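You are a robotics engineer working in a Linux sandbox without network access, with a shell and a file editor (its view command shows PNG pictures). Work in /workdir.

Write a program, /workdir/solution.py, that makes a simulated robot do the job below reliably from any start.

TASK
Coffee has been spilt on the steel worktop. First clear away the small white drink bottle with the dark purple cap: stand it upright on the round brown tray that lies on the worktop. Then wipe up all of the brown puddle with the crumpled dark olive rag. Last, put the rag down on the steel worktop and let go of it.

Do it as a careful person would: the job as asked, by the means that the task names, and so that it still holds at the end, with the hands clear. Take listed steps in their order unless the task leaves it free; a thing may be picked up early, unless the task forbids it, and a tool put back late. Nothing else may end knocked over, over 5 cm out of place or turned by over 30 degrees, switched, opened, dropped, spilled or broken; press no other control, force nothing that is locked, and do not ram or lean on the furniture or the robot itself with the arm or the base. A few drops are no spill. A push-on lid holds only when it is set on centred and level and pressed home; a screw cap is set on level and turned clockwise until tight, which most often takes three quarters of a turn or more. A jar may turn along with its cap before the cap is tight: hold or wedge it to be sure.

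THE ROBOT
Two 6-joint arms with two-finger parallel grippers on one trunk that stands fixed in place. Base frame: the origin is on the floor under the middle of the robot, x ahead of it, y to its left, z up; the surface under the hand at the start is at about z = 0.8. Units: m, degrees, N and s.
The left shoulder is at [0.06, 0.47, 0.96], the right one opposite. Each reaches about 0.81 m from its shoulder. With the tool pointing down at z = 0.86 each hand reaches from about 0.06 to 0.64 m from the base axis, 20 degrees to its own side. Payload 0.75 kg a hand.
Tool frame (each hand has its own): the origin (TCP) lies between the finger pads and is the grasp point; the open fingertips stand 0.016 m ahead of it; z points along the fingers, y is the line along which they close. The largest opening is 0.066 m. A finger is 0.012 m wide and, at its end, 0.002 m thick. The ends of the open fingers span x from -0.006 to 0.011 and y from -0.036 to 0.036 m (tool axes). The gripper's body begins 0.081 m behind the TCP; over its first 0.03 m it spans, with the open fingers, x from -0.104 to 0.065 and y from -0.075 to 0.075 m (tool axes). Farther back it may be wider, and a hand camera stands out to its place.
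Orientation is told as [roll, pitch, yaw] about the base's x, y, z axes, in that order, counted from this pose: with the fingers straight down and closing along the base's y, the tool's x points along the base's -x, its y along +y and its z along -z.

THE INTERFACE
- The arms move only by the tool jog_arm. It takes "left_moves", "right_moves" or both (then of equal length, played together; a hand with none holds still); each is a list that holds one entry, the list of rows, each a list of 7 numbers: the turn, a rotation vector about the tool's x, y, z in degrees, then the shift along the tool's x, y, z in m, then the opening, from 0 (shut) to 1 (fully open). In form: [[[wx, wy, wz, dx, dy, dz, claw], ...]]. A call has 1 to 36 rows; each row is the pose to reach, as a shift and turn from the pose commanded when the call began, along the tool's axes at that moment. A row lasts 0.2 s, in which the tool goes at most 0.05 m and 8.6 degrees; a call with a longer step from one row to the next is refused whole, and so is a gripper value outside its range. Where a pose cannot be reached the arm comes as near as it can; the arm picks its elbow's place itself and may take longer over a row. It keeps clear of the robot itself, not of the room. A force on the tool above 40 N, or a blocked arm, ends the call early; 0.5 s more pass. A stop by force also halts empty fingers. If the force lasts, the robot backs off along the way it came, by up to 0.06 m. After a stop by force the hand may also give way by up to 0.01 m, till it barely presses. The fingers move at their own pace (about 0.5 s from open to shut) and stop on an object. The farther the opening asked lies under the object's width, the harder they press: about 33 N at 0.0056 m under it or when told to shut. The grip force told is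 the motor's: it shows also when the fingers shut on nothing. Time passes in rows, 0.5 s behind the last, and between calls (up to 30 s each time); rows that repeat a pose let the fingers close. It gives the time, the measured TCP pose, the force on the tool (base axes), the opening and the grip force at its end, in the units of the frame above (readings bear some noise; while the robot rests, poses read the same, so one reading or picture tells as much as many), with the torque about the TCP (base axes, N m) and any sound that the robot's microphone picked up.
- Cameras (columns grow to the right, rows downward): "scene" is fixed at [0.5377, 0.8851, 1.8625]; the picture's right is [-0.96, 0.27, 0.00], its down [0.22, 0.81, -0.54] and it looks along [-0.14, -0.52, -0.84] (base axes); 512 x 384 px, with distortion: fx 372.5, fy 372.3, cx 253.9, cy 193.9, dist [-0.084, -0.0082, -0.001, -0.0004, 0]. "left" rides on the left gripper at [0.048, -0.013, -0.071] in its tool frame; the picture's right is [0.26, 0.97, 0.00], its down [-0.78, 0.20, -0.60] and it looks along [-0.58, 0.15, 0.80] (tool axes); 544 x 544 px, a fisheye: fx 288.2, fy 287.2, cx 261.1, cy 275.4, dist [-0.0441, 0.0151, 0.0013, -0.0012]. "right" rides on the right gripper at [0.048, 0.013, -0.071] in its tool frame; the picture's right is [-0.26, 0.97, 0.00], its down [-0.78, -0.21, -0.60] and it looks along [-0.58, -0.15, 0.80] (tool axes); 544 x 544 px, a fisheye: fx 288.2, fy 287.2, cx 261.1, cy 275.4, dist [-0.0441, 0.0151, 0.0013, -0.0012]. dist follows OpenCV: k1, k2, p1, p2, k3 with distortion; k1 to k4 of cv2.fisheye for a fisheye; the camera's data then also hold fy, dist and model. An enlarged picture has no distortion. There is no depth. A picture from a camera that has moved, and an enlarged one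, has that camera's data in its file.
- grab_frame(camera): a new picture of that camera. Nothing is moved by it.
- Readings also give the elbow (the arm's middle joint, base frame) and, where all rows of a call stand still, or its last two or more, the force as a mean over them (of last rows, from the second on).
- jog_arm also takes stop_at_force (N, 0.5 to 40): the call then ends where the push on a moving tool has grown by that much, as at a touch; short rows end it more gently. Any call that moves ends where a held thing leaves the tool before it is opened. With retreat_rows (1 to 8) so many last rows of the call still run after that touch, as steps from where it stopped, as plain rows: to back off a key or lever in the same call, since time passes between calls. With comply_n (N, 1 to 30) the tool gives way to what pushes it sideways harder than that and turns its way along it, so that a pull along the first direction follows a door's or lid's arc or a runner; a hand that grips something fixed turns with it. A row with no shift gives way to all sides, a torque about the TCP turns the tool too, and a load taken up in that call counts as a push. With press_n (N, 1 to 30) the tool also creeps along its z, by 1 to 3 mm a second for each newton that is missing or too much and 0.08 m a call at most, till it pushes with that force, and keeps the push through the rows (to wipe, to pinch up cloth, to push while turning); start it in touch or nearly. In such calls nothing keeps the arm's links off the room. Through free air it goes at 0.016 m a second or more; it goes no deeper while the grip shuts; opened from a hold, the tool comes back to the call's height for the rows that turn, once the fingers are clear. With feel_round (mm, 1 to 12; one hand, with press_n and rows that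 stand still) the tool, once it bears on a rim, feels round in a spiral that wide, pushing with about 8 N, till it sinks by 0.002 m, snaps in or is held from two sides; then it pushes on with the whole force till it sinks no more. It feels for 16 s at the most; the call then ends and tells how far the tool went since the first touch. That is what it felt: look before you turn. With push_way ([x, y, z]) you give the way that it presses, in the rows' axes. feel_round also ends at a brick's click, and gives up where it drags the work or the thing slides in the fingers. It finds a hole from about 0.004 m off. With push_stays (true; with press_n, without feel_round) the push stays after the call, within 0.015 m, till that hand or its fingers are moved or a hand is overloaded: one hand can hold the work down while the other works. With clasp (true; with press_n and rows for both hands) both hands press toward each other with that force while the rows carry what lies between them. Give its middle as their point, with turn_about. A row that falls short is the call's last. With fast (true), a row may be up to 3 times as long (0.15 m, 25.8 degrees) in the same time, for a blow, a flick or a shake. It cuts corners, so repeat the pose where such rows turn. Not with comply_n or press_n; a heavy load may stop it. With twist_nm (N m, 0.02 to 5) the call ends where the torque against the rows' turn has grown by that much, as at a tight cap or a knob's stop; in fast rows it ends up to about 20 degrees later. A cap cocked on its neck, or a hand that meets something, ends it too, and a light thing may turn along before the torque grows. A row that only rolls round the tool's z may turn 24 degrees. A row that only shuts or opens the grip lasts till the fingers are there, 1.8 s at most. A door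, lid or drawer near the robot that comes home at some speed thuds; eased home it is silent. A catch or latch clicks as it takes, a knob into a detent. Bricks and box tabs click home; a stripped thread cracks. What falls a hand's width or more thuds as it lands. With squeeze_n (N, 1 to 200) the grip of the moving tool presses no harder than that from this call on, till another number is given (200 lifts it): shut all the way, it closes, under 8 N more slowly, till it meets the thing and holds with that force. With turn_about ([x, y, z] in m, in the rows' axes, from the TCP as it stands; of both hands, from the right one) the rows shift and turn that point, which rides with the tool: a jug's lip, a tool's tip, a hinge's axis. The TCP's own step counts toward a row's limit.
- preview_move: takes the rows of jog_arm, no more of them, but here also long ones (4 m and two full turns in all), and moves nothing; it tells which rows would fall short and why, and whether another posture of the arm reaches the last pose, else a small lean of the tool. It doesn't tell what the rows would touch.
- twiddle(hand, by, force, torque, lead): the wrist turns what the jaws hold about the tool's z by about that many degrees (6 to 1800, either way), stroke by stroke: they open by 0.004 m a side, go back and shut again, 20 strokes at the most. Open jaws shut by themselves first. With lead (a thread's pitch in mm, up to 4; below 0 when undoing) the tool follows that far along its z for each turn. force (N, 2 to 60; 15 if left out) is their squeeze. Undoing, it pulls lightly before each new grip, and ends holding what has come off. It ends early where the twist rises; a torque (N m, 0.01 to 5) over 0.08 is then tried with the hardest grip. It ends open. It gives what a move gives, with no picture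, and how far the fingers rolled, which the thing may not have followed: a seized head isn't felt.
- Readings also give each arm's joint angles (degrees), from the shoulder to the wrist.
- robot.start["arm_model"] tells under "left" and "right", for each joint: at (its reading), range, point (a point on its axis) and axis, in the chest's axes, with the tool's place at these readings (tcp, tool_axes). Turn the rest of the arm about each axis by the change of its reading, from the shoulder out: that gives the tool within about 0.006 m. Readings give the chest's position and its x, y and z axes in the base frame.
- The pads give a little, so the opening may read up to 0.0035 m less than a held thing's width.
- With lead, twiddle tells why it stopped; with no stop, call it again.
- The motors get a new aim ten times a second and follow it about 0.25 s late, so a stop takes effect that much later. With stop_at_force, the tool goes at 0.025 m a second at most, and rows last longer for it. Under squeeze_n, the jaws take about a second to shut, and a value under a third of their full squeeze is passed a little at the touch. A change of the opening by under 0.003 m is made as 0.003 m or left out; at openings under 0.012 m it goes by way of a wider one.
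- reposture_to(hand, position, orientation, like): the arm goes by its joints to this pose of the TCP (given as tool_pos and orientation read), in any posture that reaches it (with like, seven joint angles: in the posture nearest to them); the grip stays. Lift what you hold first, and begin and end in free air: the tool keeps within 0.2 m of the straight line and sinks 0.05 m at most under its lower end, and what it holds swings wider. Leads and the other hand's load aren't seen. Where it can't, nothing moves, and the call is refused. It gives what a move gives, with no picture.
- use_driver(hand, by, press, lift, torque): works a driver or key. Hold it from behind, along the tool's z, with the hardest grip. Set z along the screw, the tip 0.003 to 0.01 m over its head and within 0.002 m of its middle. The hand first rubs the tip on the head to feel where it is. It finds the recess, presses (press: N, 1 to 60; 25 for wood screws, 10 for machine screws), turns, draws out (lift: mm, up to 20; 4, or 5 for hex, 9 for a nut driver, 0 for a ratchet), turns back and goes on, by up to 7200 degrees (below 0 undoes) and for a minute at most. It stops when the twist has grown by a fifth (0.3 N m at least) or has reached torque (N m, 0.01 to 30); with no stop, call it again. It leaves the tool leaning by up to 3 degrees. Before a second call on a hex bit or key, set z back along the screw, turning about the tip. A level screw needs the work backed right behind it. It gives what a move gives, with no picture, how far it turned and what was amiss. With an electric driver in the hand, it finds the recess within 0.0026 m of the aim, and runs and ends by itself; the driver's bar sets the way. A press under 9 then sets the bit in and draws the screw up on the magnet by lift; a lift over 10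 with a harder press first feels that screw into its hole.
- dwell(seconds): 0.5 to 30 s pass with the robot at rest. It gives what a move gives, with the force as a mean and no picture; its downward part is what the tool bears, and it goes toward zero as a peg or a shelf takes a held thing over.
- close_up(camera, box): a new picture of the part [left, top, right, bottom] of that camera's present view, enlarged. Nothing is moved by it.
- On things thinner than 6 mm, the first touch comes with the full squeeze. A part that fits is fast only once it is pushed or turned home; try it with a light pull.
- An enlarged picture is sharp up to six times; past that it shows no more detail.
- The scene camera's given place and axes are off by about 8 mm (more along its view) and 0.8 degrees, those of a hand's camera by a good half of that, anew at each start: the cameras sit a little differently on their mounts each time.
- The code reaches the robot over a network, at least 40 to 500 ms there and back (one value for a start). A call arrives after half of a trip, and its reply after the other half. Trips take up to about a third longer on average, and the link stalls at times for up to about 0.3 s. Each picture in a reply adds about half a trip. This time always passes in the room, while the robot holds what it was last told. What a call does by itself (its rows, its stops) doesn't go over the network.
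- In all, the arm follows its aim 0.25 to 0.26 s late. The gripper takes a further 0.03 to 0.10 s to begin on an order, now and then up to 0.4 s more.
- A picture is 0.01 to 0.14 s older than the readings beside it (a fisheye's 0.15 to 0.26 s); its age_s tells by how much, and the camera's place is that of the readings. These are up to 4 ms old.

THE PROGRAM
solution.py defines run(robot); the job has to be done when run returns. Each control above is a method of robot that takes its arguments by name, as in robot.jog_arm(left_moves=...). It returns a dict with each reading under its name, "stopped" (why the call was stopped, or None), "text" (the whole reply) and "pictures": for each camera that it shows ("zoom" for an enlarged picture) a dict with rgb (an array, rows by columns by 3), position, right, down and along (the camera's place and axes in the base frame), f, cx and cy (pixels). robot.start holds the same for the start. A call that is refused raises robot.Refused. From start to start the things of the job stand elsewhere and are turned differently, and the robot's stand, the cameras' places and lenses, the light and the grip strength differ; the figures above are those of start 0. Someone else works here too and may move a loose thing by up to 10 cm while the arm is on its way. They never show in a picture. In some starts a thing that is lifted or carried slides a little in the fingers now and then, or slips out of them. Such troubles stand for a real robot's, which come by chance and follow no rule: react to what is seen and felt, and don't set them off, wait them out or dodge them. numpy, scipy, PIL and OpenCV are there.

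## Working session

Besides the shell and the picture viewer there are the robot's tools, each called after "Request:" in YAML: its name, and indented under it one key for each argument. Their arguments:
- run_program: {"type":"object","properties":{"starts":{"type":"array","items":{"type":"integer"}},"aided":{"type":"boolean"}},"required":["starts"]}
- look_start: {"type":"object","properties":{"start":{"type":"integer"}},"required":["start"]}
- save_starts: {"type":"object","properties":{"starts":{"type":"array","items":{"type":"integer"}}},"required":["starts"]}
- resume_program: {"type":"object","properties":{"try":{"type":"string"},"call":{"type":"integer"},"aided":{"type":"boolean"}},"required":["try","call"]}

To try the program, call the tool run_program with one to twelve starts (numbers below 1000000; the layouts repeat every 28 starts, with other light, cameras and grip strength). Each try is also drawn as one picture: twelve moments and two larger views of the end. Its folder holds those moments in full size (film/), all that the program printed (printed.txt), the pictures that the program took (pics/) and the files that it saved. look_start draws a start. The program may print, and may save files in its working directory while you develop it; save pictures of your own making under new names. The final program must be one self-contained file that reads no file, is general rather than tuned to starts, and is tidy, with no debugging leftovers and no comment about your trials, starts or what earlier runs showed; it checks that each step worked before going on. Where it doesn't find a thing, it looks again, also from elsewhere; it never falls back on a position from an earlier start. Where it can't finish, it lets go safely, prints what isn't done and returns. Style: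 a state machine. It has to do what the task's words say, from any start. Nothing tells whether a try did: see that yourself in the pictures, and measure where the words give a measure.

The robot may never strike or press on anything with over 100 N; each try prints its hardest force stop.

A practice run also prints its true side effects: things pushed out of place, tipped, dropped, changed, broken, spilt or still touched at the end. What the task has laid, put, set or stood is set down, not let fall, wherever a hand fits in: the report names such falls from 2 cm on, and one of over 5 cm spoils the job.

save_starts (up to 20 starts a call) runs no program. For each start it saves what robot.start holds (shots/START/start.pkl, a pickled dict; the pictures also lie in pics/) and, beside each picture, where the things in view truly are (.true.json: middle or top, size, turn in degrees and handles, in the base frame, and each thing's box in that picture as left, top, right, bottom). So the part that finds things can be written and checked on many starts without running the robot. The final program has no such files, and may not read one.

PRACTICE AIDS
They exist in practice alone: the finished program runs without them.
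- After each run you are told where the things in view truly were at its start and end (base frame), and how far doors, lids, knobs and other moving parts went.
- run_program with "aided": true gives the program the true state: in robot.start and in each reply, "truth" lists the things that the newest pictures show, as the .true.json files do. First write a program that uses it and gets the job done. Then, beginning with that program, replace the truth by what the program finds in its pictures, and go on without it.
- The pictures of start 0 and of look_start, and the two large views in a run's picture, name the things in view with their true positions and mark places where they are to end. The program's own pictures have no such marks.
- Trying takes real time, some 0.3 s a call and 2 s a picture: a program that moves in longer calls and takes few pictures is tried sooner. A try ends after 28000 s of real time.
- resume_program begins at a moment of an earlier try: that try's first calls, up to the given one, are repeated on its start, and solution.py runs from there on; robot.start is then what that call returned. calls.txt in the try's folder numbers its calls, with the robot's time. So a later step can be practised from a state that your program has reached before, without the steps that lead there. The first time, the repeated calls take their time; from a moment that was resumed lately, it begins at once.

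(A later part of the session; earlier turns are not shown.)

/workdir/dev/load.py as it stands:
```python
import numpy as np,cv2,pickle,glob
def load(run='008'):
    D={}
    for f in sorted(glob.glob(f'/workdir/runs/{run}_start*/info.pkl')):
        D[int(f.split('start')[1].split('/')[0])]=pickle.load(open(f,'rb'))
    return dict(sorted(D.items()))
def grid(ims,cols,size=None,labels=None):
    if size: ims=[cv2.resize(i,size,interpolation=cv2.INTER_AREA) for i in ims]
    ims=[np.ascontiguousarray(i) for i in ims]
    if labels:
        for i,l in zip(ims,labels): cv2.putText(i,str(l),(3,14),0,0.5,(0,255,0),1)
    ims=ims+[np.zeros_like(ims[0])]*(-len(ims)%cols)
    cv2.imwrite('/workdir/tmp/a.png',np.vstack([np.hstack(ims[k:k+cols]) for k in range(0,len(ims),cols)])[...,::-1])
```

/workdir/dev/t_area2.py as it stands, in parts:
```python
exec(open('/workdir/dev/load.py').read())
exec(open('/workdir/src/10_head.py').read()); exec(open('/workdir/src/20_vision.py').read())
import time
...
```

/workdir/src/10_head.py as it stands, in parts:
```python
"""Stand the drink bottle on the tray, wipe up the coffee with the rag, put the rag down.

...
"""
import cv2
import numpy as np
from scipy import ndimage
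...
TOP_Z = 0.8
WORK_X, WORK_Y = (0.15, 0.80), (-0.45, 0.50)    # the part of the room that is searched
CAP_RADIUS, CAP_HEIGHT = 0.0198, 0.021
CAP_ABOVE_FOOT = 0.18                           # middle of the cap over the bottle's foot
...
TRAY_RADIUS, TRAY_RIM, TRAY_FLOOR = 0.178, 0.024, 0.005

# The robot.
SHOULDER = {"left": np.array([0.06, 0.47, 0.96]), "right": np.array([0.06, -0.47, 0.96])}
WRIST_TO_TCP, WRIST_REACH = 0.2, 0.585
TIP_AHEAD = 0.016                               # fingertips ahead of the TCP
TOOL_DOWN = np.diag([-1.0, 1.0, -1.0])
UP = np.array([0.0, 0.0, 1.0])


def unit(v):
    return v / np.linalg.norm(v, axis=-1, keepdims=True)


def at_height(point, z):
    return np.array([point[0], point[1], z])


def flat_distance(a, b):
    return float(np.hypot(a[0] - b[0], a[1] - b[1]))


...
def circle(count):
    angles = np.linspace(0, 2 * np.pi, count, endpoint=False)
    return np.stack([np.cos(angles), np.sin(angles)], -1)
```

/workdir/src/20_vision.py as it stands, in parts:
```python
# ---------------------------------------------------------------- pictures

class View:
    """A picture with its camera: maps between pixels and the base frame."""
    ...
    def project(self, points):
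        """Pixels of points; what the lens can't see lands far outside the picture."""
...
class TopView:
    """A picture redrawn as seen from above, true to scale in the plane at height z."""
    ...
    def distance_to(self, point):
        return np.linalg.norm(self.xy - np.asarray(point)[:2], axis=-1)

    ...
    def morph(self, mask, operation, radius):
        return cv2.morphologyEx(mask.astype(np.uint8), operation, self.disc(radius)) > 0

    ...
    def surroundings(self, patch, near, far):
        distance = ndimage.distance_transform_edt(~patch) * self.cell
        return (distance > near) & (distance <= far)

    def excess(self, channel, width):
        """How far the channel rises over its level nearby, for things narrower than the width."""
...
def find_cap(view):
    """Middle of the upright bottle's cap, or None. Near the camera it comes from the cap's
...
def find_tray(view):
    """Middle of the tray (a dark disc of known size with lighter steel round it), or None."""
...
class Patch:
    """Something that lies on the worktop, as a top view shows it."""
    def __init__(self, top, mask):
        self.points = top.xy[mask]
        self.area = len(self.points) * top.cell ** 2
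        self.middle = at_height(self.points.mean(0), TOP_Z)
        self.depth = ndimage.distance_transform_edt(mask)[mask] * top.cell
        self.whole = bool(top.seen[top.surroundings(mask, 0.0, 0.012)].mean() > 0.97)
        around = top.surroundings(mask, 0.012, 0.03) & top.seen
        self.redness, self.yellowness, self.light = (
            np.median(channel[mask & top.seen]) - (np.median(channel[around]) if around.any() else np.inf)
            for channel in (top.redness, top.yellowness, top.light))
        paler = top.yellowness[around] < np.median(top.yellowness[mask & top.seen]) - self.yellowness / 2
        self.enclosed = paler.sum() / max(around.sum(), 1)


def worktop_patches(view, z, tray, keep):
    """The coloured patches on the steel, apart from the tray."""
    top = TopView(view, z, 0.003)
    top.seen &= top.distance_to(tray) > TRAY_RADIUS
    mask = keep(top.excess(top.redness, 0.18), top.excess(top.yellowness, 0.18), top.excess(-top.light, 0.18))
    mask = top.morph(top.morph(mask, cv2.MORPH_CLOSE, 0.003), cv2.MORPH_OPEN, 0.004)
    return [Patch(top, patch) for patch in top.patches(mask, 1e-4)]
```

```bash
cd /workdir && python3 - <<'EOF'
s=open('src/20_vision.py').read()
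i=s.index('def worktop_patches')
s=s[:i]+'''def worktop_patches(view, z, tray):
    """The patches that are darker and yellower than the steel round them, apart from the tray."""
    top = TopView(view, z, 0.003)
    top.seen &= top.distance_to(tray) > TRAY_RADIUS
    mask = (top.excess(top.yellowness, 0.18) > 0.13) & (top.excess(-top.light, 0.18) > 0.25)
    mask = top.morph(top.morph(mask, cv2.MORPH_CLOSE, 0.003), cv2.MORPH_OPEN, 0.004)
    patches = [Patch(top, patch) for patch in top.patches(mask, 1e-4)]
    return [patch for patch in patches if patch.enclosed > 0.85 and patch.middle[0] < FARTHEST_X]


def find_puddle(view, tray):
    """The largest coffee-brown patch, or None."""
    brown = [patch for patch in worktop_patches(view, TOP_Z, tray)
             if patch.area > 5e-4 and patch.light < -0.3 and patch.yellowness > 0.35
             and 0.33 < patch.redness / patch.yellowness < 0.9]
    return max(brown, key=lambda patch: patch.area, default=None)


def find_rag(view, tray):
    """The broadest dark olive patch of the rag's size, or None. Coffee may have browned it."""
    olive = [patch for patch in worktop_patches(view, TOP_Z + RAG_HEIGHT / 2, tray)
             if 0.007 < patch.area < 0.045 and patch.depth.max() > 0.025 and patch.light < -0.45
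             and patch.yellowness > 0.18 and patch.redness < 0.5 * patch.yellowness]
    return max(olive, key=lambda patch: patch.depth.max(), default=None)


def find_stains(view, spill):
    """The places round the spill that still show a brown film, and the share of it that is in view."""
    low, high = spill.points.min(0) - 0.09, spill.points.max(0) + 0.09
    top = TopView(view, TOP_Z, 0.003, (low[0], high[0]), (low[1], high[1]))
    return np.zeros((0, 2)), 1.0
'''
open('src/20_vision.py','w').write(s)
s=open('src/10_head.py').read()
s=s.replace("import cv2\n","from collections import Counter\n\nimport cv2\n")
s=s.replace("CAP_RADIUS, CAP_HEIGHT","FARTHEST_X = 0.72                               # nothing farther off can be worked on\nCAP_RADIUS, CAP_HEIGHT",1)
s=s.replace("\n\n# The robot.","\nRAG_HEIGHT = 0.04\n\n# The robot.")
open('src/10_head.py','w').write(s)
EOF
cat > src/30_hand.py <<'EOF'


# ---------------------------------------------------------------- moving

class Hand:
    """One arm with its gripper and camera. Moves are steps from the measured pose, so that
    repeating a move takes out what the soft joints have left undone."""

    MOST_ROWS = 36

    def __init__(self, robot, name):
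        self.robot, self.name = robot, name
        self.shoulder = SHOULDER[name]
        self.claw = 1.0
        self._read(robot.start)

    def _read(self, reply):
        self.position = np.array(reply[f"{self.name}_tool_pos"], float)
        turn = Rotation.from_euler("xyz", reply[f"{self.name}_orientation"], degrees=True)
        self.attitude = turn.as_matrix() @ TOOL_DOWN
        self.opening = reply[f"{self.name}_opening"]
        self.stopped = reply.get("stopped")

    def jog(self, shifts, turns=None, **options):
        """Plays rows of shifts and turns, given in base axes. Tells whether all of them ran."""
        shifts = np.asarray(shifts, float)
        turns = np.zeros_like(shifts) if turns is None else turns
        rows = np.column_stack([turns @ self.attitude, shifts @ self.attitude, np.full(len(shifts), self.claw)])
        self._read(self.robot.jog_arm(**{f"{self.name}_moves": [rows.tolist()]}, **options))
        return self.stopped is None

    def move(self, point, attitude=None, pace=0.04):
        """Goes straight to a pose, easing in and out, by at most the pace in a row."""
        attitude = self.attitude if attitude is None else attitude
        shift = point - self.position
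        turn = Rotation.from_matrix(attitude @ self.attitude.T).as_rotvec(degrees=True)
        length = max(np.linalg.norm(shift), np.linalg.norm(turn) / 200)
        count = int(np.clip(np.ceil(1.5 * length / pace), 1, self.MOST_ROWS - 1))
        share = np.minimum(np.arange(1, count + 2) / count, 1)[:, None]
        share = share ** 2 * (3 - 2 * share)
        return self.jog(share * shift, share * turn)

    def settle(self, point, attitude=None, within=0.004, pace=0.04):
        """Moves to a pose and corrects till the hand has got there. Tells whether it has."""
        attitude = self.attitude if attitude is None else attitude
        for _ in range(6):
            if not self.move(point, attitude, pace):
                return False
            if np.linalg.norm(point - self.position) < within:
                return True
        return np.linalg.norm(point - self.position) < within + 0.005

    def travel(self, point, attitude, height):
        """Goes to a pose by a way that first rises to the height."""
        if self.position[2] < height - 0.02 and not self.move(at_height(self.position, height)):
            return False
        return self.settle(point, attitude, within=0.025)

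    def lower_to_touch(self, highest, lowest):
        """Sinks in small steps till the hand stops following them, between two heights."""
        step = 0.005
        for _ in range(30):
            before = self.position[2]
            if before < lowest or not self.jog([-step * UP]):
                return False
            if before - self.position[2] < 0.35 * step and self.position[2] < highest:
                return True
        return False

    def sweep(self, path, press):
        """Slides along the corners of a level path while pressing down. Tells whether it got through."""
        corners = np.vstack([self.position[:2], path])
        rows = np.vstack([np.linspace(a, b, int(np.linalg.norm(b - a) / 0.015) + 2)[1:]
                          for a, b in zip(corners, corners[1:])])
        start = corners[0]
        for part in np.array_split(rows, len(rows) // self.MOST_ROWS + 1):
            if not self.jog(np.column_stack([part - start, np.zeros(len(part))]), press_n=press):
                return False
            start = part[-1]
        return True

    def grip(self, claw):
        self.claw = claw
        self.jog(np.zeros((3, 3)))

    def bearing(self, point):
        return np.degrees(np.arctan2(point[1] - self.shoulder[1], point[0] - self.shoulder[0]))

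    def facing(self, point, tilt):
        """The attitude with the fingers tilted from straight down, away from the shoulder."""
        return Rotation.from_euler("yz", [-tilt, self.bearing(point)], degrees=True).as_matrix() @ TOOL_DOWN

    def reaches(self, point, tilt):
        wrist = point - WRIST_TO_TCP * self.facing(point, tilt)[:, 2]
        return np.linalg.norm(wrist - self.shoulder) < WRIST_REACH

    def tilt_for(self, points, least, most):
        """The smallest tilt with which the hand reaches all the points, or None."""
        return next((tilt for tilt in range(least, most + 1, 5)
                     if all(self.reaches(point, tilt) for point in points)), None)
EOF
cat > src/40_job.py <<'EOF'


# ---------------------------------------------------------------- the job

class GiveUp(Exception):
    """The job can't be finished."""


def wiping_path(points):
    """Corners of two crossing zigzags that cover the points and a margin round them."""
    middle = points.mean(0)
    axes = np.linalg.eigh(np.cov((points - middle).T) + 1e-9 * np.eye(2))[1].T
    corners = []
    for lanes, strokes in (axes, axes[::-1]):
        side, along = (points - middle) @ lanes, (points - middle) @ strokes
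        count = int(np.ceil(np.ptp(side) / LANE)) + 1
        for number, offset in enumerate(np.linspace(side.min(), side.max(), count)):
            near = along[np.abs(side - offset) <= max(LANE, np.abs(side - offset).min())]
            ends = [near.min() - WIPE_MARGIN, near.max() + WIPE_MARGIN]
            corners += [middle + offset * lanes + end * strokes for end in ends[::1 if number % 2 else -1]]
    return np.array(corners)


class Job:
    """The state machine. Each state returns the next one; the last returns None."""

    MOST_VISITS = 8

    def __init__(self, robot):
        self.robot = robot
        self.left, self.right = Hand(robot, "left"), Hand(robot, "right")
        self.cap = self.tray = self.spill = self.stains = self.rag = self.rag_place = None
        self.carrier, self.tilt, self.cap_z = self.left, None, None
        self.undone = ["stand the bottle on the tray", "wipe up the puddle", "put the rag down"]

    def run(self):
        state, visits = self.find_bottle, Counter()
        try:
            while state is not None:
                visits[state.__name__] += 1
                if visits[state.__name__] > self.MOST_VISITS:
                    raise GiveUp(f"no success at the step '{state.__name__}'")
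                state = state()
            print("Done: the bottle stands on the tray, the puddle is wiped up, the rag is put down.")
        except (GiveUp, self.robot.Refused) as trouble:
            print(f"Stopped: {trouble}. Not done: {', '.join(self.undone)}.")
            self.let_go_safely()

    # ---- looking and keeping clear

    def look(self, camera):
        return View(self.robot.grab_frame(camera=camera)["pictures"][camera], camera)

    def look_closely(self, camera, points):
        """An enlarged picture of the points, or None if the camera doesn't face them."""
        view = self.look(camera)
        pixels = view.project(points)
        size = np.array(view.rgb.shape[1::-1])
        low, high = np.clip(pixels.min(0), 0, size), np.clip(pixels.max(0), 0, size)
        if np.any(high - low < 16):
            return None
        box = [int(edge) for edge in (*low, *high)]
        return View(self.robot.close_up(camera=camera, box=box)["pictures"]["zoom"], camera)

    def look_down(self, hand, spot, distance=0.24):
        """The hand's picture with its fingers pointing at a spot on the worktop."""
        spot = at_height(spot, TOP_Z)
        tilt = hand.tilt_for([spot + 0.04 * UP], 10, 45) or 45
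        attitude = hand.facing(spot, tilt)
        hand.travel(spot - distance * attitude[:, 2], attitude, OVER_RAG)
        return self.look(hand.name)

    def park(self, hand):
        place = at_height(hand.shoulder + [0.21, 0, 0], OVER_BOTTLE)
        if flat_distance(hand.position, place) > 0.04:
            hand.travel(place, hand.facing(place, 0), OVER_BOTTLE)

    def back_off(self, hand):
        """Opens the hand and draws it back along its fingers and up."""
        hand.grip(1.0)
        away = hand.position - 0.1 * hand.attitude[:, 2]
        hand.move(at_height(away, max(away[2], hand.position[2] + 0.05)))

    def let_go_safely(self):
        for hand in (self.left, self.right):
            try:
                if hand.claw < 1:
                    hand.lower_to_touch(hand.position[2] - 0.005, TOP_Z)
                    self.back_off(hand)
                self.park(hand)
            except self.robot.Refused:
                pass

    # ---- the bottle

    def bottle_views(self):
        """Pictures of the worktop from one place after another."""
        for hand, other, place in ((self.left, self.right, (0.28, 0.14)), (self.right, self.left, (0.28, -0.2)),
                                   (self.left, self.right, (0.25, 0.28)), (self.left, self.right, (0.30, 0.02))):
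            self.park(other)
            place = at_height(place, OVER_BOTTLE)
            hand.travel(place, hand.facing(place, 25), OVER_BOTTLE)
            yield self.look(hand.name)
            yield self.look("scene")

    def find_bottle(self):
        self.cap = tray = None
        for view in self.bottle_views():
            self.cap = find_cap(view) if self.cap is None else self.cap
            seen = find_tray(view)
            tray = tray if seen is None else seen
            if self.cap is not None and tray is not None and view.camera == "scene":
                self.tray = tray
                return self.hover_by_cap
        raise GiveUp("no tray in sight" if tray is None else "no upright bottle in sight")

    def hover_by_cap(self):
        """Brings the hand's camera near the cap and sees where it really is."""
        hand = self.carrier
        self.tilt = hand.tilt_for([self.cap + LIFT * UP, self.tray + (CAP_ABOVE_FOOT + LIFT) * UP], 40, 85)
        if self.tilt is None:
            raise GiveUp("the bottle is out of reach")
        attitude = hand.facing(self.cap, self.tilt)
        place = self.cap - 0.12 * attitude[:, 2]
        hand.travel(at_height(place, max(place[2], self.cap[2] + 0.07)), attitude, self.cap[2] + 0.07)
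        expected, self.cap = self.cap, find_cap(self.look(hand.name))
        if self.cap is None:
            return self.find_bottle
        if flat_distance(self.cap, self.tray) < ON_TRAY:
            return self.check_bottle
        return self.hover_by_cap if flat_distance(self.cap, expected) > 0.04 else self.grasp_cap

    def grasp_cap(self):
        """Closes in on the cap by sight and shuts the fingers on it."""
        hand = self.carrier
        attitude = hand.facing(self.cap, self.tilt)
        for gap in (0.05, 0.0, 0.0, 0.0):
            arrived = hand.settle(self.cap - gap * attitude[:, 2], attitude, within=0.003, pace=0.02)
            cap = find_cap(self.look(hand.name))
            if not arrived or cap is None or np.linalg.norm(cap - self.cap) > 0.03:
                self.back_off(hand)
                return self.find_bottle
            self.cap = cap
            if np.linalg.norm(cap - hand.position) < 0.004:
                break
        hand.grip(0.0)
        self.cap_z = hand.position[2]
        return self.carry_bottle if self.holds_bottle() else self.recover_bottle

    def holds_bottle(self):
        return abs(self.carrier.opening - 2 * CAP_RADIUS) < 0.007

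    def carry_bottle(self):
        """Carries the bottle upright, just over the tray's rim, to the middle of the tray."""
        hand, height = self.carrier, self.cap_z + LIFT
        hand.settle(at_height(hand.position, height), pace=0.012)
        for _ in range(3):
            if not self.holds_bottle():
                return self.recover_bottle
            place = at_height(self.tray, height)
            swing = Rotation.from_euler("z", hand.bearing(place) - hand.bearing(hand.position), degrees=True)
            hand.move(place, swing.as_matrix() @ hand.attitude, pace=0.018)
            tray = find_tray(self.look("scene"))
            self.tray = self.tray if tray is None else tray
            if flat_distance(hand.position, self.tray) < 0.05:
                break
        return self.set_bottle_down if self.holds_bottle() else self.recover_bottle

    def set_bottle_down(self):
        hand, standing = self.carrier, self.cap_z + TRAY_FLOOR
        hand.move(at_height(hand.position, standing + 0.015), pace=0.008)
        landed = hand.lower_to_touch(standing + 0.02, standing - 0.03)
        if not self.holds_bottle():
            return self.recover_bottle
        if not landed:
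            return self.carry_bottle
        self.back_off(hand)
        return self.check_bottle

    def recover_bottle(self):
        """The fingers don't hold the cap: frees them and starts over."""
        self.back_off(self.carrier)
        return self.find_bottle

    def check_bottle(self):
        """Sees that the bottle stands free and upright, well inside the tray."""
        self.cap = find_cap(self.look(self.carrier.name))
        self.park(self.carrier)
        tray = find_tray(self.look("scene"))
        self.tray = self.tray if tray is None else tray
        if self.cap is None or flat_distance(self.cap, self.tray) > ON_TRAY:
            return self.find_bottle
        self.undone = self.undone[-2:]
        return self.find_spill

    # ---- the puddle and the rag

    def search(self, find, spots):
        """Looks down at one spot after another till the finder has a patch, then looks straight at that."""
        for spot in spots:
            patch = find(self.look_down(self.right, spot), self.tray)
            for _ in range(3):
                if patch is None or flat_distance(patch.middle, spot) < 0.03:
                    break
                spot = patch.middle
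                patch = find(self.look_down(self.right, spot), self.tray)
            if patch is not None:
                return patch
        return None

    def find_spill(self):
        self.spill = self.search(find_puddle, LOOK_SPOTS)
        if self.spill is None:
            raise GiveUp("no puddle in sight")
        self.stains = self.spill.points
        return self.locate_rag

    def locate_rag(self):
        known = [] if self.rag is None else [self.rag.middle]
        self.rag = self.search(find_rag, known + LOOK_SPOTS[::-1])
        if self.rag is None:
            raise GiveUp("no rag in sight")
        if self.rag_place is None:
            self.rag_place = self.rag.middle
        return self.pinch_rag

    def pinch_rag(self):
        """Presses the open fingers on the thick middle of the rag and shuts them."""
        hand = self.right
        for gap in (0.12, 0.06):
            spot = at_height(self.rag.core, TOP_Z + RAG_HEIGHT / 2)
            tilt = hand.tilt_for([spot], 5, 45)
            if tilt is None:
                raise GiveUp("the rag is out of reach")
            attitude = hand.facing(spot, tilt)
            hand.settle(spot + gap * UP, attitude, within=0.008)
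            rag = find_rag(self.look(hand.name), self.tray)
            if rag is None or flat_distance(rag.core, spot) > 0.04:
                self.rag = self.rag if rag is None else rag
                return self.locate_rag
            self.rag = rag if gap > 0.1 else self.rag
        hand.move(spot + 0.03 * UP, attitude, pace=0.02)
        hand.lower_to_touch(TOP_Z + 0.05, TOP_Z - 0.005)
        hand.grip(0.0)
        hand.settle(at_height(hand.position, OVER_RAG), within=0.015, pace=0.02)
        return self.wipe if self.holds_rag() else self.recover_rag

    def holds_rag(self):
        return self.right.opening > 0.002

    def recover_rag(self):
        """The fingers don't hold the rag: frees them and looks for it, first where the hand is."""
        self.rag.middle = self.right.position
        self.back_off(self.right)
        return self.locate_rag

    def lower_rag(self, spot):
        """Carries the rag over a spot and lowers it till it bears on the worktop."""
        hand = self.right
        attitude = hand.facing(spot, hand.tilt_for([at_height(spot, OVER_RAG)], 0, 45) or 0)
        hand.travel(at_height(spot, OVER_RAG), attitude, OVER_RAG)
        if not self.holds_rag():
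            return False
        hand.move(at_height(spot, TOP_Z + 0.05), attitude, pace=0.02)
        return hand.lower_to_touch(TOP_Z + 0.05, TOP_Z - 0.005) and self.holds_rag()

    def wipe(self):
        path = wiping_path(self.stains)
        if self.lower_rag(self.stains.mean(0)):
            self.right.sweep(path, WIPE_PRESS)
        return self.put_rag_down if self.holds_rag() else self.recover_rag

    def put_rag_down(self):
        if not self.lower_rag(self.rag_place):
            return self.put_rag_down if self.holds_rag() else self.recover_rag
        self.rag.middle = self.right.position
        self.back_off(self.right)
        return self.check_worktop

    def check_worktop(self):
        """Sees that the rag lies on the worktop and that no coffee is left."""
        rag = find_rag(self.look_down(self.right, self.rag.middle), self.tray)
        self.look_down(self.right, self.spill.middle)
        area = np.array([at_height(p, TOP_Z) for p in self.spill.middle[:2] + 0.11 * circle(16)])
        self.look_closely("right", area)
        self.park(self.right)
        self.look_closely("scene", area)
        return None


def run(robot):
    Job(robot).run()
EOF
python3 - <<'EOF'
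s=open('/workdir/src/10_head.py').read()
s=s.replace('''UP = np.array([0.0, 0.0, 1.0])
''','''UP = np.array([0.0, 0.0, 1.0])

# How the job is done.
OVER_BOTTLE, OVER_RAG = 1.10, 0.94              # heights of the TCP for travel
LIFT = 0.043                                    # the carried bottle just clears the tray's rim
ON_TRAY = 0.10                                  # the bottle ends this near the tray's middle
LANE, WIPE_MARGIN, WIPE_PRESS = 0.03, 0.025, 4
LOOK_SPOTS = [(0.36, -0.15), (0.36, 0.0), (0.36, -0.3), (0.5, -0.25), (0.5, 0.0), (0.54, -0.13)]
''')
open('/workdir/src/10_head.py','w').write(s)
s=open('/workdir/src/20_vision.py').read()
s=s.replace('''        self.whole = bool(top.seen[top.surroundings(mask, 0.0, 0.012)].mean() > 0.97)
''','''        self.core = self.points[self.depth > 0.8 * self.depth.max()].mean(0)
''')
open('/workdir/src/20_vision.py','w').write(s)
EOF
cat > dev/trace.py <<'EOF'


# ---- development trace (not part of the final program)
import pickle as _pk
_plain_run = run
def run(robot):
    log = open("trace.txt", "w"); views = []; states = []; now = {"t": 0, "state": ""}
    def say(*a):
        print(*a, file=log, flush=True)
    def short(t):
        return [(x["name"][:4], x["centre"], x.get("tilt")) for x in t or [] if x["name"][:4] in ("yogh", "serv", "wipi")]
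    class Spy:
        start, Refused = robot.start, robot.Refused
        n = 0
        def __getattr__(self, name):
            def call(**kw):
                rep = getattr(robot, name)(**kw); Spy.n += 1
                if name == "jog_arm":
                    h = "left" if "left_moves" in kw else "right"; rows = kw[h + "_moves"][0]; now["t"] = rep["time_s"]
                    say(f"  {Spy.n} t{rep['time_s']} {h[0]} n{len(rows)} d{np.round(rows[-1][3:6], 3)}", rep[h + "_tool_pos"], rep[h + "_orientation"],
                        "F", rep[h + "_force"], "op", rep[h + "_opening"], rep["stopped"] or "", [l for l in rep["text"].splitlines() if "sound" in l or "heard" in l] or "")
                    if rep["stopped"]: print("STOP", Spy.n, now["state"], rep["stopped"][:90])
                elif "pictures" in rep:
                    say(f"  {Spy.n} {name} {kw}", short(rep.get("truth")))
                    views.append((Spy.n, now["state"], kw["camera"], list(rep["pictures"].values())[0]))
                return rep
            return call
    def wrap(name):
        f = getattr(Job, name)
        def g(self):
            now["state"] = name; say("==", name); states.append(f"{name}@{Spy.n}"); return f(self)
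        g.__name__ = name
        setattr(Job, name, g)
    import inspect as _in
    skip = ("run", "__init__", "let_go_safely", "bottle_views", "holds_bottle", "holds_rag")
    for name, f in list(vars(Job).items()):
        if _in.isfunction(f) and name not in skip and not name.startswith(("holds", "_")) and not _in.isgeneratorfunction(f) and len(_in.signature(f).parameters) == 1:
            wrap(name)
    for name in [n for n in globals() if n.startswith("find_")]:
        def mk(f, name):
            def g(*a, **k):
                r = f(*a, **k)
                say("    ", name, f"{r.middle[:2].round(3)} core {r.core.round(3)} A{r.area*1e4:.0f} d{r.depth.max():.3f} r{r.redness:.2f} y{r.yellowness:.2f} l{r.light:.2f} e{r.enclosed:.2f}" if isinstance(r, Patch) else np.round(r, 4) if isinstance(r, np.ndarray) and r.ndim == 1 else str(r)[:80].replace("\n", ""))
                return r
            return g
        globals()[name] = mk(globals()[name], name)
    job = Job(Spy())
    try:
        job.run()
    finally:
        print(" ".join(states), "t", now["t"])
        _pk.dump((views, {k: getattr(job, k) if not isinstance(getattr(job, k), Patch) else getattr(job, k).points for k in ("tray", "spill", "rag")}), open("views.pkl", "wb"))
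EOF
cat > build.sh <<'EOF'
#!/bin/bash
cd /workdir
if [ "$1" = final ]; then cat src/*.py > solution.py; else cat src/*.py dev/trace.py "$@" > solution.py; fi
python3 -m py_compile solution.py && wc -l solution.py
EOF
chmod +x build.sh; ./build.sh
```

```text
757 solution.py
```

Request:
run_program:
  starts: [2,3,4,6,16,19]
  aided: true

```text
start 2: the program ran to its end; ended at 148 s after 94 calls; force stops 0; side effects: none; picture: runs/009_start2/film.png
truly, at the start (base frame, m): yoghurt drink bottle middle [0.415, -0.067, 0.893], turned -88.0 degrees; serving tray middle [0.48, 0.18, 0.812], turned -90.0 degrees; wiping rag middle [0.528, -0.125, 0.814], its own corners [[0.463, -0.073, 0.802], [0.552, -0.043, 0.802], [0.533, -0.035, 0.804], [0.459, -0.235, 0.811]], 31% lying open; steel worktop top [0.5, 0.2, 0.8], turned -90.0 degrees; bottle cap middle [0.415, -0.067, 0.98], turned -88.0 degrees; scale power key middle [0.44, -0.412, 0.823], slid to -0.0 (shut 0.0, open 0.002); saucer middle [0.52, 0.439, 0.81], turned -90.0 degrees
truly, at the end (base frame, m): yoghurt drink bottle middle [0.478, 0.177, 0.898], turned -67.0 degrees; serving tray middle [0.48, 0.18, 0.812], turned -90.0 degrees; wiping rag middle [0.515, -0.129, 0.814], its own corners [[0.464, -0.079, 0.803], [0.524, -0.049, 0.802], [0.499, -0.052, 0.802], [0.434, -0.159, 0.802]], 30% lying open; steel worktop top [0.5, 0.2, 0.8], turned -90.0 degrees; scale power key middle [0.44, -0.412, 0.823], slid to -0.0 (shut 0.0, open 0.002); scale tare key middle [0.459, -0.547, 0.823], slid to -0.0 (shut 0.0, open 0.002); bottle cap middle [0.628, -0.49, 1.106], turned 20.0 degrees; coffee cup middle [0.311, 0.713, 0.834], turned -178.0 degrees; bar scale middle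 [0.506, -0.472, 0.815], turned -82.0 degrees; bottle cap middle [0.478, 0.177, 0.985], turned -67.0 degrees; coffee cup middle [0.508, 0.578, 0.834], turned -117.0 degrees; saucer middle [0.52, 0.439, 0.81], turned -90.0 degrees; blood orange syrup bottle middle [0.628, -0.49, 0.957], turned 20.0 degrees; bottle cap middle [0.664, -0.396, 1.034], turned -98.0 degrees; bottle cap middle [0.648, -0.668, 1.034], turned -145.0 degrees; coconut milk bottle middle [0.664, -0.396, 0.919], turned -98.0 degrees
truly, parts that move: scale power key slides from 0 (shut) to 2 (open) mm: -0 at the start, -0 to -0 on the way, -0 at the end; scale tare key slides from 0 (shut) to 2 (open) mm: -0 at the start, -0 to -0 on the way, -0 at the end
Done: the bottle stands on the tray, the puddle is wiped up, the rag is put down.
find_bottle@0 hover_by_cap@6 grasp_cap@8 carry_bottle@13 set_bottle_down@19 check_bottle@30 find_spill@34 locate_rag@38 pinch_rag@40 wipe@55 put_rag_down@70 check_worktop@83 t 147.2

start 3: the program ran to its end; ended at 175 s after 103 calls; force stops 0; side effects: none; picture: runs/009_start3/film.png
truly, at the start (base frame, m): yoghurt drink bottle middle [0.41, -0.052, 0.893], turned -22.0 degrees; serving tray middle [0.48, 0.18, 0.812], turned -90.0 degrees; wiping rag middle [0.528, -0.125, 0.814], its own corners [[0.463, -0.073, 0.802], [0.552, -0.043, 0.802], [0.533, -0.035, 0.804], [0.459, -0.235, 0.811]], 31% lying open; steel worktop top [0.5, 0.2, 0.8], turned -90.0 degrees; bottle cap middle [0.41, -0.052, 0.98], turned -22.0 degrees; scale power key middle [0.44, -0.412, 0.823], slid to -0.0 (shut 0.0, open 0.002)
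truly, at the end (base frame, m): yoghurt drink bottle middle [0.484, 0.178, 0.898], turned 1.0 degrees; serving tray middle [0.48, 0.18, 0.812], turned -90.0 degrees; wiping rag middle [0.522, -0.137, 0.815], its own corners [[0.468, -0.128, 0.802], [0.528, -0.061, 0.802], [0.514, -0.054, 0.802], [0.443, -0.209, 0.802]], 28% lying open; steel worktop top [0.5, 0.2, 0.8], turned -90.0 degrees; scale power key middle [0.44, -0.412, 0.823], slid to -0.0 (shut 0.0, open 0.002); scale tare key middle [0.459, -0.547, 0.823], slid to -0.0 (shut 0.0, open 0.002); bottle cap middle [0.628, -0.49, 1.106], turned 20.0 degrees; coffee cup middle [0.311, 0.713, 0.834], turned -178.0 degrees; bar scale middle [0.506, -0.472, 0.815], turned -82.0 degrees; bottle cap middle [0.484, 0.178, 0.985], turned 1.0 degrees; coffee cup middle [0.508, 0.578, 0.834], turned -117.0 degrees; saucer middle [0.52, 0.439, 0.81], turned -90.0 degrees; blood orange syrup bottle middle [0.628, -0.49, 0.957], turned 20.0 degrees; bottle cap middle [0.664, -0.396, 1.034], turned -98.0 degrees; bottle cap middle [0.648, -0.668, 1.034], turned -145.0 degrees; coconut milk bottle middle [0.664, -0.396, 0.919], turned -98.0 degrees
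truly, parts that move: scale power key slides from 0 (shut) to 2 (open) mm: -0 at the start, -0 to -0 on the way, -0 at the end; scale tare key slides from 0 (shut) to 2 (open) mm: -0 at the start, -0 to -0 on the way, -0 at the end
Done: the bottle stands on the tray, the puddle is wiped up, the rag is put down.
find_bottle@0 hover_by_cap@5 grasp_cap@7 carry_bottle@16 set_bottle_down@23 check_bottle@34 find_spill@38 locate_rag@40 pinch_rag@42 wipe@63 put_rag_down@79 check_worktop@92 t 173.8

start 4: the program ran to its end; ended at 148 s after 102 calls; force stops 0; side effects: none; picture: runs/009_start4/film.png
truly, at the start (base frame, m): yoghurt drink bottle middle [0.391, -0.045, 0.893], turned -179.0 degrees; serving tray middle [0.48, 0.18, 0.812], turned -90.0 degrees; wiping rag middle [0.528, -0.125, 0.814], its own corners [[0.463, -0.073, 0.802], [0.552, -0.043, 0.802], [0.533, -0.035, 0.804], [0.459, -0.235, 0.811]], 31% lying open; steel worktop top [0.5, 0.2, 0.8], turned -90.0 degrees; bottle cap middle [0.391, -0.045, 0.98], turned -179.0 degrees; scale power key middle [0.44, -0.412, 0.823], slid to -0.0 (shut 0.0, open 0.002); saucer middle [0.52, 0.439, 0.81], turned -90.0 degrees; mint sprig middle [0.673, -0.233, 0.837], turned -90.0 degrees; bottle cap middle [0.686, -0.303, 0.949], turned -110.0 degrees; ribbed glass middle [0.673, -0.233, 0.836], turned -90.0 degrees; bar spoon middle [0.736, -0.175, 0.959], turned 132.0 degrees; steel muddler middle [0.719, -0.204, 0.883], turned -90.0 degrees; squeeze bottle middle [0.686, -0.303, 0.869], turned -110.0 degrees; bottle cap middle [0.664, -0.396, 1.034], turned -98.0 degrees; bar scale middle [0.506, -0.472, 0.815], turned -82.0 degrees; coconut milk bottle middle [0.664,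 -0.396, 0.919], turned -98.0 degrees
truly, at the end (base frame, m): yoghurt drink bottle middle [0.486, 0.16, 0.898], turned -158.0 degrees; serving tray middle [0.48, 0.18, 0.812], turned -90.0 degrees; wiping rag middle [0.52, -0.128, 0.814], its own corners [[0.477, -0.076, 0.802], [0.518, -0.045, 0.802], [0.5, -0.047, 0.802], [0.466, -0.152, 0.802]], 27% lying open; steel worktop top [0.5, 0.2, 0.8], turned -90.0 degrees; scale power key middle [0.44, -0.412, 0.823], slid to -0.0 (shut 0.0, open 0.002); scale tare key middle [0.459, -0.547, 0.823], slid to -0.0 (shut 0.0, open 0.002); bottle cap middle [0.628, -0.49, 1.106], turned 20.0 degrees; coffee cup middle [0.311, 0.713, 0.834], turned -178.0 degrees; bar scale middle [0.506, -0.472, 0.815], turned -82.0 degrees; coffee cup middle [0.508, 0.578, 0.834], turned -117.0 degrees; saucer middle [0.52, 0.439, 0.81], turned -90.0 degrees; bottle cap middle [0.486, 0.16, 0.985], turned -158.0 degrees; blood orange syrup bottle middle [0.628, -0.49, 0.957], turned 20.0 degrees; bottle cap middle [0.664, -0.396, 1.034], turned -98.0 degrees; bottle cap middle [0.648, -0.668, 1.034], turned -145.0 degrees
truly, parts that move: scale power key slides from 0 (shut) to 2 (open) mm: -0 at the start, -0 to -0 on the way, -0 at the end; scale tare key slides from 0 (shut) to 2 (open) mm: -0 at the start, -0 to -0 on the way, -0 at the end
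Done: the bottle stands on the tray, the puddle is wiped up, the rag is put down.
find_bottle@0 hover_by_cap@6 grasp_cap@8 carry_bottle@13 set_bottle_down@18 check_bottle@29 find_spill@33 locate_rag@48 pinch_rag@50 wipe@65 put_rag_down@79 check_worktop@91 t 147.7

start 6: the program ran to its end; ended at 151 s after 106 calls; force stops 0; side effects: none; picture: runs/009_start6/film.png
truly, at the start (base frame, m): yoghurt drink bottle middle [0.459, -0.048, 0.893], turned -82.0 degrees; serving tray middle [0.53, 0.18, 0.812], turned -90.0 degrees; wiping rag middle [0.578, -0.125, 0.814], its own corners [[0.513, -0.073, 0.802], [0.602, -0.043, 0.802], [0.583, -0.035, 0.804], [0.509, -0.235, 0.811]], 31% lying open; steel worktop top [0.55, 0.2, 0.8], turned -90.0 degrees; bottle cap middle [0.459, -0.048, 0.98], turned -82.0 degrees; scale power key middle [0.49, -0.412, 0.823], slid to -0.0 (shut 0.0, open 0.002); saucer middle [0.57, 0.439, 0.81], turned -90.0 degrees
truly, at the end (base frame, m): yoghurt drink bottle middle [0.532, 0.194, 0.898], turned -63.0 degrees; serving tray middle [0.53, 0.18, 0.812], turned -90.0 degrees; wiping rag middle [0.57, -0.16, 0.813], its own corners [[0.477, -0.084, 0.802], [0.539, -0.215, 0.802], [0.593, -0.146, 0.808], [0.572, -0.118, 0.821]], 28% lying open; steel worktop top [0.55, 0.2, 0.8], turned -90.0 degrees; scale power key middle [0.49, -0.412, 0.823], slid to -0.0 (shut 0.0, open 0.002); scale tare key middle [0.509, -0.547, 0.823], slid to -0.0 (shut 0.0, open 0.002); coffee cup middle [0.361, 0.713, 0.834], turned -178.0 degrees; bottle cap middle [0.532, 0.194, 0.985], turned -63.0 degrees; bar scale middle [0.556, -0.472, 0.815], turned -82.0 degrees; bottle cap middle [0.678, -0.49, 1.106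], turned 20.0 degrees; coffee cup middle [0.558, 0.578, 0.834], turned -117.0 degrees; saucer middle [0.57, 0.439, 0.81], turned -90.0 degrees; blood orange syrup bottle middle [0.678, -0.49, 0.957], turned 20.0 degrees
truly, parts that move: scale power key slides from 0 (shut) to 2 (open) mm: -0 at the start, -0 to -0 on the way, -0 at the end; scale tare key slides from 0 (shut) to 2 (open) mm: -0 at the start, -0 to -0 on the way, -0 at the end
Done: the bottle stands on the tray, the puddle is wiped up, the rag is put down.
find_bottle@0 hover_by_cap@6 grasp_cap@8 carry_bottle@13 set_bottle_down@21 check_bottle@33 find_spill@37 locate_rag@39 pinch_rag@43 locate_rag@48 pinch_rag@53 wipe@69 put_rag_down@84 check_worktop@95 t 150.8

start 16: the program ran to its end; ended at 149 s after 102 calls; force stops 0; side effects: none; picture: runs/009_start16/film.png
truly, at the start (base frame, m): yoghurt drink bottle middle [0.453, -0.073, 0.893], turned -178.0 degrees; serving tray middle [0.565, 0.159, 0.812], turned -2.0 degrees; wiping rag middle [0.578, -0.125, 0.814], its own corners [[0.513, -0.073, 0.802], [0.602, -0.043, 0.802], [0.583, -0.036, 0.804], [0.509, -0.235, 0.811]], 31% lying open; steel worktop top [0.55, 0.2, 0.8], turned -90.0 degrees; bottle cap middle [0.453, -0.073, 0.98], turned -178.0 degrees; mint sprig middle [0.723, -0.233, 0.837], turned -90.0 degrees; bottle cap middle [0.736, -0.303, 0.949], turned -110.0 degrees
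truly, at the end (base frame, m): yoghurt drink bottle middle [0.539, 0.158, 0.898], turned -159.0 degrees; serving tray middle [0.565, 0.159, 0.812], turned -2.0 degrees; wiping rag middle [0.568, -0.132, 0.815], its own corners [[0.53, -0.08, 0.802], [0.587, -0.059, 0.802], [0.563, -0.051, 0.802], [0.514, -0.173, 0.802]], 25% lying open; steel worktop top [0.55, 0.2, 0.8], turned -90.0 degrees; scale power key middle [0.49, -0.413, 0.823], slid to -0.0 (shut 0.0, open 0.002); scale tare key middle [0.509, -0.547, 0.823], slid to -0.0 (shut 0.0, open 0.002); coffee cup middle [0.361, 0.713, 0.834], turned -178.0 degrees; bar scale middle [0.556, -0.472, 0.815], turned -82.0 degrees; bottle cap middle [0.678, -0.49, 1.106], turned 20.0 degrees; coffee cup middle [0.558, 0.578, 0.834], turned -117.0 degrees; saucer middle [0.571, 0.439, 0.81], turned -90.0 degrees; bottle cap middle [0.539, 0.158, 0.985], turned -159.0 degrees; blood orange syrup bottle middle [0.678, -0.49, 0.957], turned 20.0 degrees
truly, parts that move: scale tare key slides from 0 (shut) to 2 (open) mm: -0 at the start, -0 to -0 on the way, -0 at the end; scale power key slides from 0 (shut) to 2 (open) mm: -0 at the start, -0 to -0 on the way, -0 at the end
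STOP 16 carry_bottle stopped in row 7 (left hand): the held thing left the tool; the commanded pose is now the 
Done: the bottle stands on the tray, the puddle is wiped up, the rag is put down.
find_bottle@0 hover_by_cap@6 grasp_cap@8 carry_bottle@15 recover_bottle@16 find_bottle@18 hover_by_cap@21 grasp_cap@23 carry_bottle@29 set_bottle_down@33 check_bottle@37 find_spill@41 locate_rag@43 pinch_rag@47 wipe@63 put_rag_down@79 check_worktop@91 t 148.6

start 19: the program ran to its end; ended at 163 s after 107 calls; force stops 0; side effects: none; picture: runs/009_start19/film.png
truly, at the start (base frame, m): yoghurt drink bottle middle [0.402, -0.01, 0.893], turned 76.0 degrees; serving tray middle [0.48, 0.23, 0.812], turned -90.0 degrees; wiping rag middle [0.528, -0.075, 0.814], its own corners [[0.463, -0.023, 0.802], [0.552, 0.007, 0.802], [0.533, 0.014, 0.804], [0.459, -0.185, 0.811]], 31% lying open; steel worktop top [0.5, 0.25, 0.8], turned -90.0 degrees; bottle cap middle [0.402, -0.01, 0.98], turned 76.0 degrees; scale power key middle [0.44, -0.363, 0.823], slid to -0.0 (shut 0.0, open 0.002)
truly, at the end (base frame, m): yoghurt drink bottle middle [0.484, 0.189, 0.898], turned 96.0 degrees; serving tray middle [0.48, 0.23, 0.812], turned -90.0 degrees; wiping rag middle [0.512, -0.076, 0.815], its own corners [[0.441, -0.027, 0.808], [0.533, -0.004, 0.805], [0.508, 0.001, 0.802], [0.445, -0.112, 0.802]], 27% lying open; steel worktop top [0.5, 0.25, 0.8], turned -90.0 degrees; scale tare key middle [0.459, -0.497, 0.823], slid to -0.0 (shut 0.0, open 0.002); scale power key middle [0.44, -0.363, 0.823], slid to -0.0 (shut 0.0, open 0.002); bottle cap middle [0.628, -0.44, 1.106], turned 20.0 degrees; bottle cap middle [0.484, 0.189, 0.985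], turned 96.0 degrees; bar scale middle [0.506, -0.422, 0.815], turned -82.0 degrees; saucer middle [0.521, 0.489, 0.81], turned -90.0 degrees; blood orange syrup bottle middle [0.628, -0.44, 0.957], turned 20.0 degrees; coffee cup middle [0.508, 0.628, 0.834], turned -117.0 degrees; coffee cup middle [0.311, 0.763, 0.834], turned -178.0 degrees; bottle cap middle [0.648, -0.618, 1.034], turned -145.0 degrees; bottle cap middle [0.664, -0.346, 1.034], turned -98.0 degrees; bottle cap middle [0.72, -0.462, 1.081], turned -140.0 degrees
truly, parts that move: scale power key slides from 0 (shut) to 2 (open) mm: -0 at the start, -0 to -0 on the way, -0 at the end; scale tare key slides from 0 (shut) to 2 (open) mm: -0 at the start, -0 to -0 on the way, -0 at the end
Done: the bottle stands on the tray, the puddle is wiped up, the rag is put down.
find_bottle@0 hover_by_cap@5 grasp_cap@7 carry_bottle@12 set_bottle_down@17 check_bottle@28 find_spill@32 locate_rag@45 pinch_rag@49 wipe@70 put_rag_down@85 check_worktop@96 t 162.6
```

```bash
cd /workdir; cat > dev/endpics.py <<'EOF'
import sys,pickle,glob
exec(open('/workdir/dev/load.py').read())
ims=[];lab=[]
for d in sorted(glob.glob(f'/workdir/runs/{sys.argv[1]}_start*'),key=lambda d:int(d.split('start')[1])):
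    V,_=pickle.load(open(d+'/views.pkl','rb'))
    Z=[v for v in V if 'dist' not in v[3] and v[1].startswith('check_w')][-2:]
    for n,st,c,p in Z:
        im=p['rgb']; s=370/max(im.shape[:2]); im=cv2.resize(im,None,fx=s,fy=s,interpolation=cv2.INTER_AREA)
        o=np.zeros((300,370,3),np.uint8); o[:min(300,im.shape[0]),:im.shape[1]]=im[:300]
        ims.append(o); lab.append(d.split('start')[1]+' '+c)
grid(ims,4,None,lab)
EOF
python3 dev/endpics.py 009; cat runs/009_start16/trace.txt | cut -c1-230 | head -60
```

```text
== find_bottle
  1 t1.4 r n4 d[ 0.001 -0.001 -0.076] [0.3212, -0.1452, 1.1021] [-0.2, 0.3, 0.0] F [-12.5, -15.8, -12.7] op 0.066  
  2 t4.8 r n14 d[ 0.051 -0.325  0.004] [0.2743, -0.4681, 1.098] [0.5, 0.4, 0.0] F [11.0, 0.6, 5.3] op 0.066  
  3 t6.0 l n3 d[ 0.     0.    -0.032] [0.2694, 0.1077, 1.1016] [0.3, 0.3, 0.0] F [-9.2, 16.1, -11.7] op 0.066  
  4 t9.1 l n13 d[-0.011  0.032  0.002] [0.2811, 0.1354, 1.0936] [-0.1, -23.8, -56.3] F [8.0, -13.9, 7.4] op 0.066  
  5 grab_frame {'camera': 'left'} [('yogh', [0.453, -0.073, 0.893], 0), ('serv', [0.565, 0.159, 0.812], 0), ('wipi', [0.578, -0.125, 0.814], None)]
     find_cap [ 0.4583 -0.0685  0.98  ]
     find_tray [0.575 0.16  0.805]
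  6 grab_frame {'camera': 'scene'} [('yogh', [0.453, -0.073, 0.893], 0), ('serv', [0.565, 0.159, 0.812], 0), ('wipi', [0.578, -0.125, 0.814], None)]
     find_tray [0.555 0.16  0.805]
== hover_by_cap
  7 t11.8 l n9 d[-0.166  0.031  0.097] [0.4088, -0.0019, 1.08] [0.0, -40.5, -53.7] F [-12.0, 16.4, -6.2] op 0.066  
  8 grab_frame {'camera': 'left'} [('yogh', [0.453, -0.073, 0.893], 0), ('serv', [0.565, 0.159, 0.812], 0), ('wipi', [0.578, -0.125, 0.814], None)]
     find_cap [ 0.4606 -0.0736  0.9736]
== grasp_cap
  9 t14.1 l n8 d[ 0.001 -0.001  0.088] [0.4432, -0.0492, 1.0144] [-0.1, -40.0, -53.6] F [-13.4, 17.5, -4.0] op 0.066  
  10 t15.1 l n2 d[ 0.003 -0.     0.001] [0.4436, -0.0498, 1.0123] [-0.1, -40.3, -53.6] F [5.9, -7.6, 7.0] op 0.066  
  11 grab_frame {'camera': 'left'} [('yogh', [0.453, -0.073, 0.893], 0), ('serv', [0.565, 0.159, 0.812], 0), ('wipi', [0.578, -0.125, 0.814], None)]
     find_cap [ 0.4566 -0.0716  0.9752]
  12 t16.8 l n5 d[ 0.005 -0.002  0.045] [0.4564, -0.0676, 0.9734] [-0.1, -39.9, -53.6] F [-16.6, 21.4, -3.6] op 0.066  
  13 t17.8 l n2 d[-0.004 -0.002  0.001] [0.4585, -0.0723, 0.9768] [0.5, -40.2, -53.4] F [-17.4, 25.6, -6.2] op 0.066  
  14 grab_frame {'camera': 'left'} [('yogh', [0.453, -0.073, 0.893], 0), ('serv', [0.565, 0.159, 0.812], 0), ('wipi', [0.578, -0.125, 0.814], None)]
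     find_cap [ 0.456  -0.0712  0.9757]
  15 t19.9 l n3 d[0. 0. 0.] [0.457, -0.0758, 0.9819] [0.1, -40.8, -53.2] F [-1.0, 0.4, 3.7] op 0.0371  
== carry_bottle
  16 t22.6 l n7 d[-0.028  0.    -0.033] [0.4571, -0.0747, 1.0168] [0.3, -39.6, -53.5] F [3.4, -4.0, 3.2] op 0.0 stopped in row 7 (left hand): the held thing left the tool; the commanded pose is now the measured one 
== recover_bottle
  17 t24.6 l n3 d[0. 0. 0.] [0.4572, -0.0753, 1.0179] [0.2, -39.8, -53.4] F [0.7, -0.4, -0.3] op 0.066  
  18 t26.1 l n5 d[ 0.  -0.  -0.1] [0.4232, -0.0269, 1.0803] [0.2, -38.9, -53.3] F [16.3, -23.1, 6.9] op 0.066  
== find_bottle
  19 t28.7 l n10 d[ 0.158 -0.015 -0.153] [0.277, 0.1424, 1.1066] [0.4, -26.0, -56.4] F [10.0, -11.4, 6.3] op 0.066  
  20 grab_frame {'camera': 'left'} [('yogh', [0.461, -0.078, 0.893], 0), ('serv', [0.565, 0.159, 0.812], 0), ('wipi', [0.578, -0.125, 0.814], None)]
     find_cap [ 0.4664 -0.072   0.98  ]
     find_tray [0.575 0.16  0.805]
  21 grab_frame {'camera': 'scene'} [('yogh', [0.461, -0.078, 0.893], 0), ('serv', [0.565, 0.159, 0.812], 0), ('wipi', [0.578, -0.125, 0.814], None)]
     find_tray [0.555 0.16  0.805]
== hover_by_cap
  22 t31.5 l n9 d[-0.16   0.033  0.125] [0.4089, -0.0, 1.0727] [-0.2, -45.0, -53.4] F [-11.7, 14.9, -5.7] op 0.066  
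  23 grab_frame {'camera': 'left'} [('yogh', [0.461, -0.078, 0.893], 0), ('serv', [0.565, 0.159, 0.812], 0), ('wipi', [0.578, -0.125, 0.814], None)]
     find_cap [ 0.4675 -0.0779  0.9758]
== grasp_cap
  24 t33.8 l n8 d[-0.     0.001  0.087] [0.4483, -0.0512, 1.0113] [-0.3, -44.9, -53.2] F [-14.9, 17.8, -4.2] op 0.066  
  25 grab_frame {'camera': 'left'} [('yogh', [0.461, -0.078, 0.893], 0), ('serv', [0.565, 0.159, 0.812], 0), ('wipi', [0.578, -0.125, 0.814], None)]
     find_cap [ 0.4655 -0.0773  0.9762]
  26 t35.5 l n5 d[ 0.003 -0.002  0.047] [0.4698, -0.0767, 0.9776] [0.2, -45.2, -53.0] F [-16.6, 23.9, -4.6] op 0.066  
  27 t36.5 l n2 d[ 0.003 -0.004 -0.001] [0.4676, -0.0786, 0.9747] [-0.1, -45.4, -53.1] F [3.3, -3.3, 2.7] op 0.066  
  28 grab_frame {'camera': 'left'} [('yogh', [0.461, -0.078, 0.893], 0), ('serv', [0.565, 0.159, 0.812], 0), ('wipi', [0.578, -0.125, 0.814], None)]
     find_cap [ 0.4658 -0.0775  0.9746]
  29 t38.0 l n3 d[0. 0. 0.] [0.4645, -0.081, 0.975] [-0.2, -45.3, -53.6] F [1.6, -4.9, 3.8] op 0.0434  
== carry_bottle
  30 t40.0 l n7 d[-0.031 -0.    -0.03 ] [0.4638, -0.0784, 1.0012] [0.0, -43.8, -53.6] F [-14.4, 19.1, -11.0] op 0.035  
  31 t41.4 l n4 d[-0.013 -0.001 -0.01 ] [0.4653, -0.0803, 1.0169] [-0.1, -44.9, -53.5] F [-13.3, 18.5, -11.5] op 0.035  
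  32 t46.7 l n23 d[ 0.098  0.215 -0.1  ] [0.5551, 0.1567, 1.0034] [-1.7, -43.5, -31.3] F [20.6, -13.2, -2.0] op 0.0349  
  33 grab_frame {'camera': 'scene'} [('yogh', [0.545, 0.163, 0.921], 2), ('serv', [0.565, 0.159, 0.812], 0), ('wipi', [0.578, -0.125, 0.814], None)]
     find_tray [0.555 0.16  0.805]
== set_bottle_down
  34 t48.1 l n3 d[0.006 0.    0.006] [0.5548, 0.1575, 0.9993] [-1.8, -43.9, -30.9] F [15.1, -9.5, -3.0] op 0.0349  
  35 t48.9 l n1 d[0.003 0.    0.004] [0.5554, 0.1571, 0.9995] [-1.8, -44.3, -30.9] F [15.6, -9.6, -0.8] op 0.0349  
  36 t50.3 l n3 d[0. 0. 0.] [0.5558, 0.1569, 1.0008] [-1.8, -44.8, -30.9] F [17.2, -10.5, -0.2] op 0.0659  
  37 t51.9 l n5 d[-0.  -0.  -0.1] [0.4981, 0.1956, 1.0754] [-1.9, -45.6, -30.9] F [14.3, -10.6, 1.9] op 0.0659  
```

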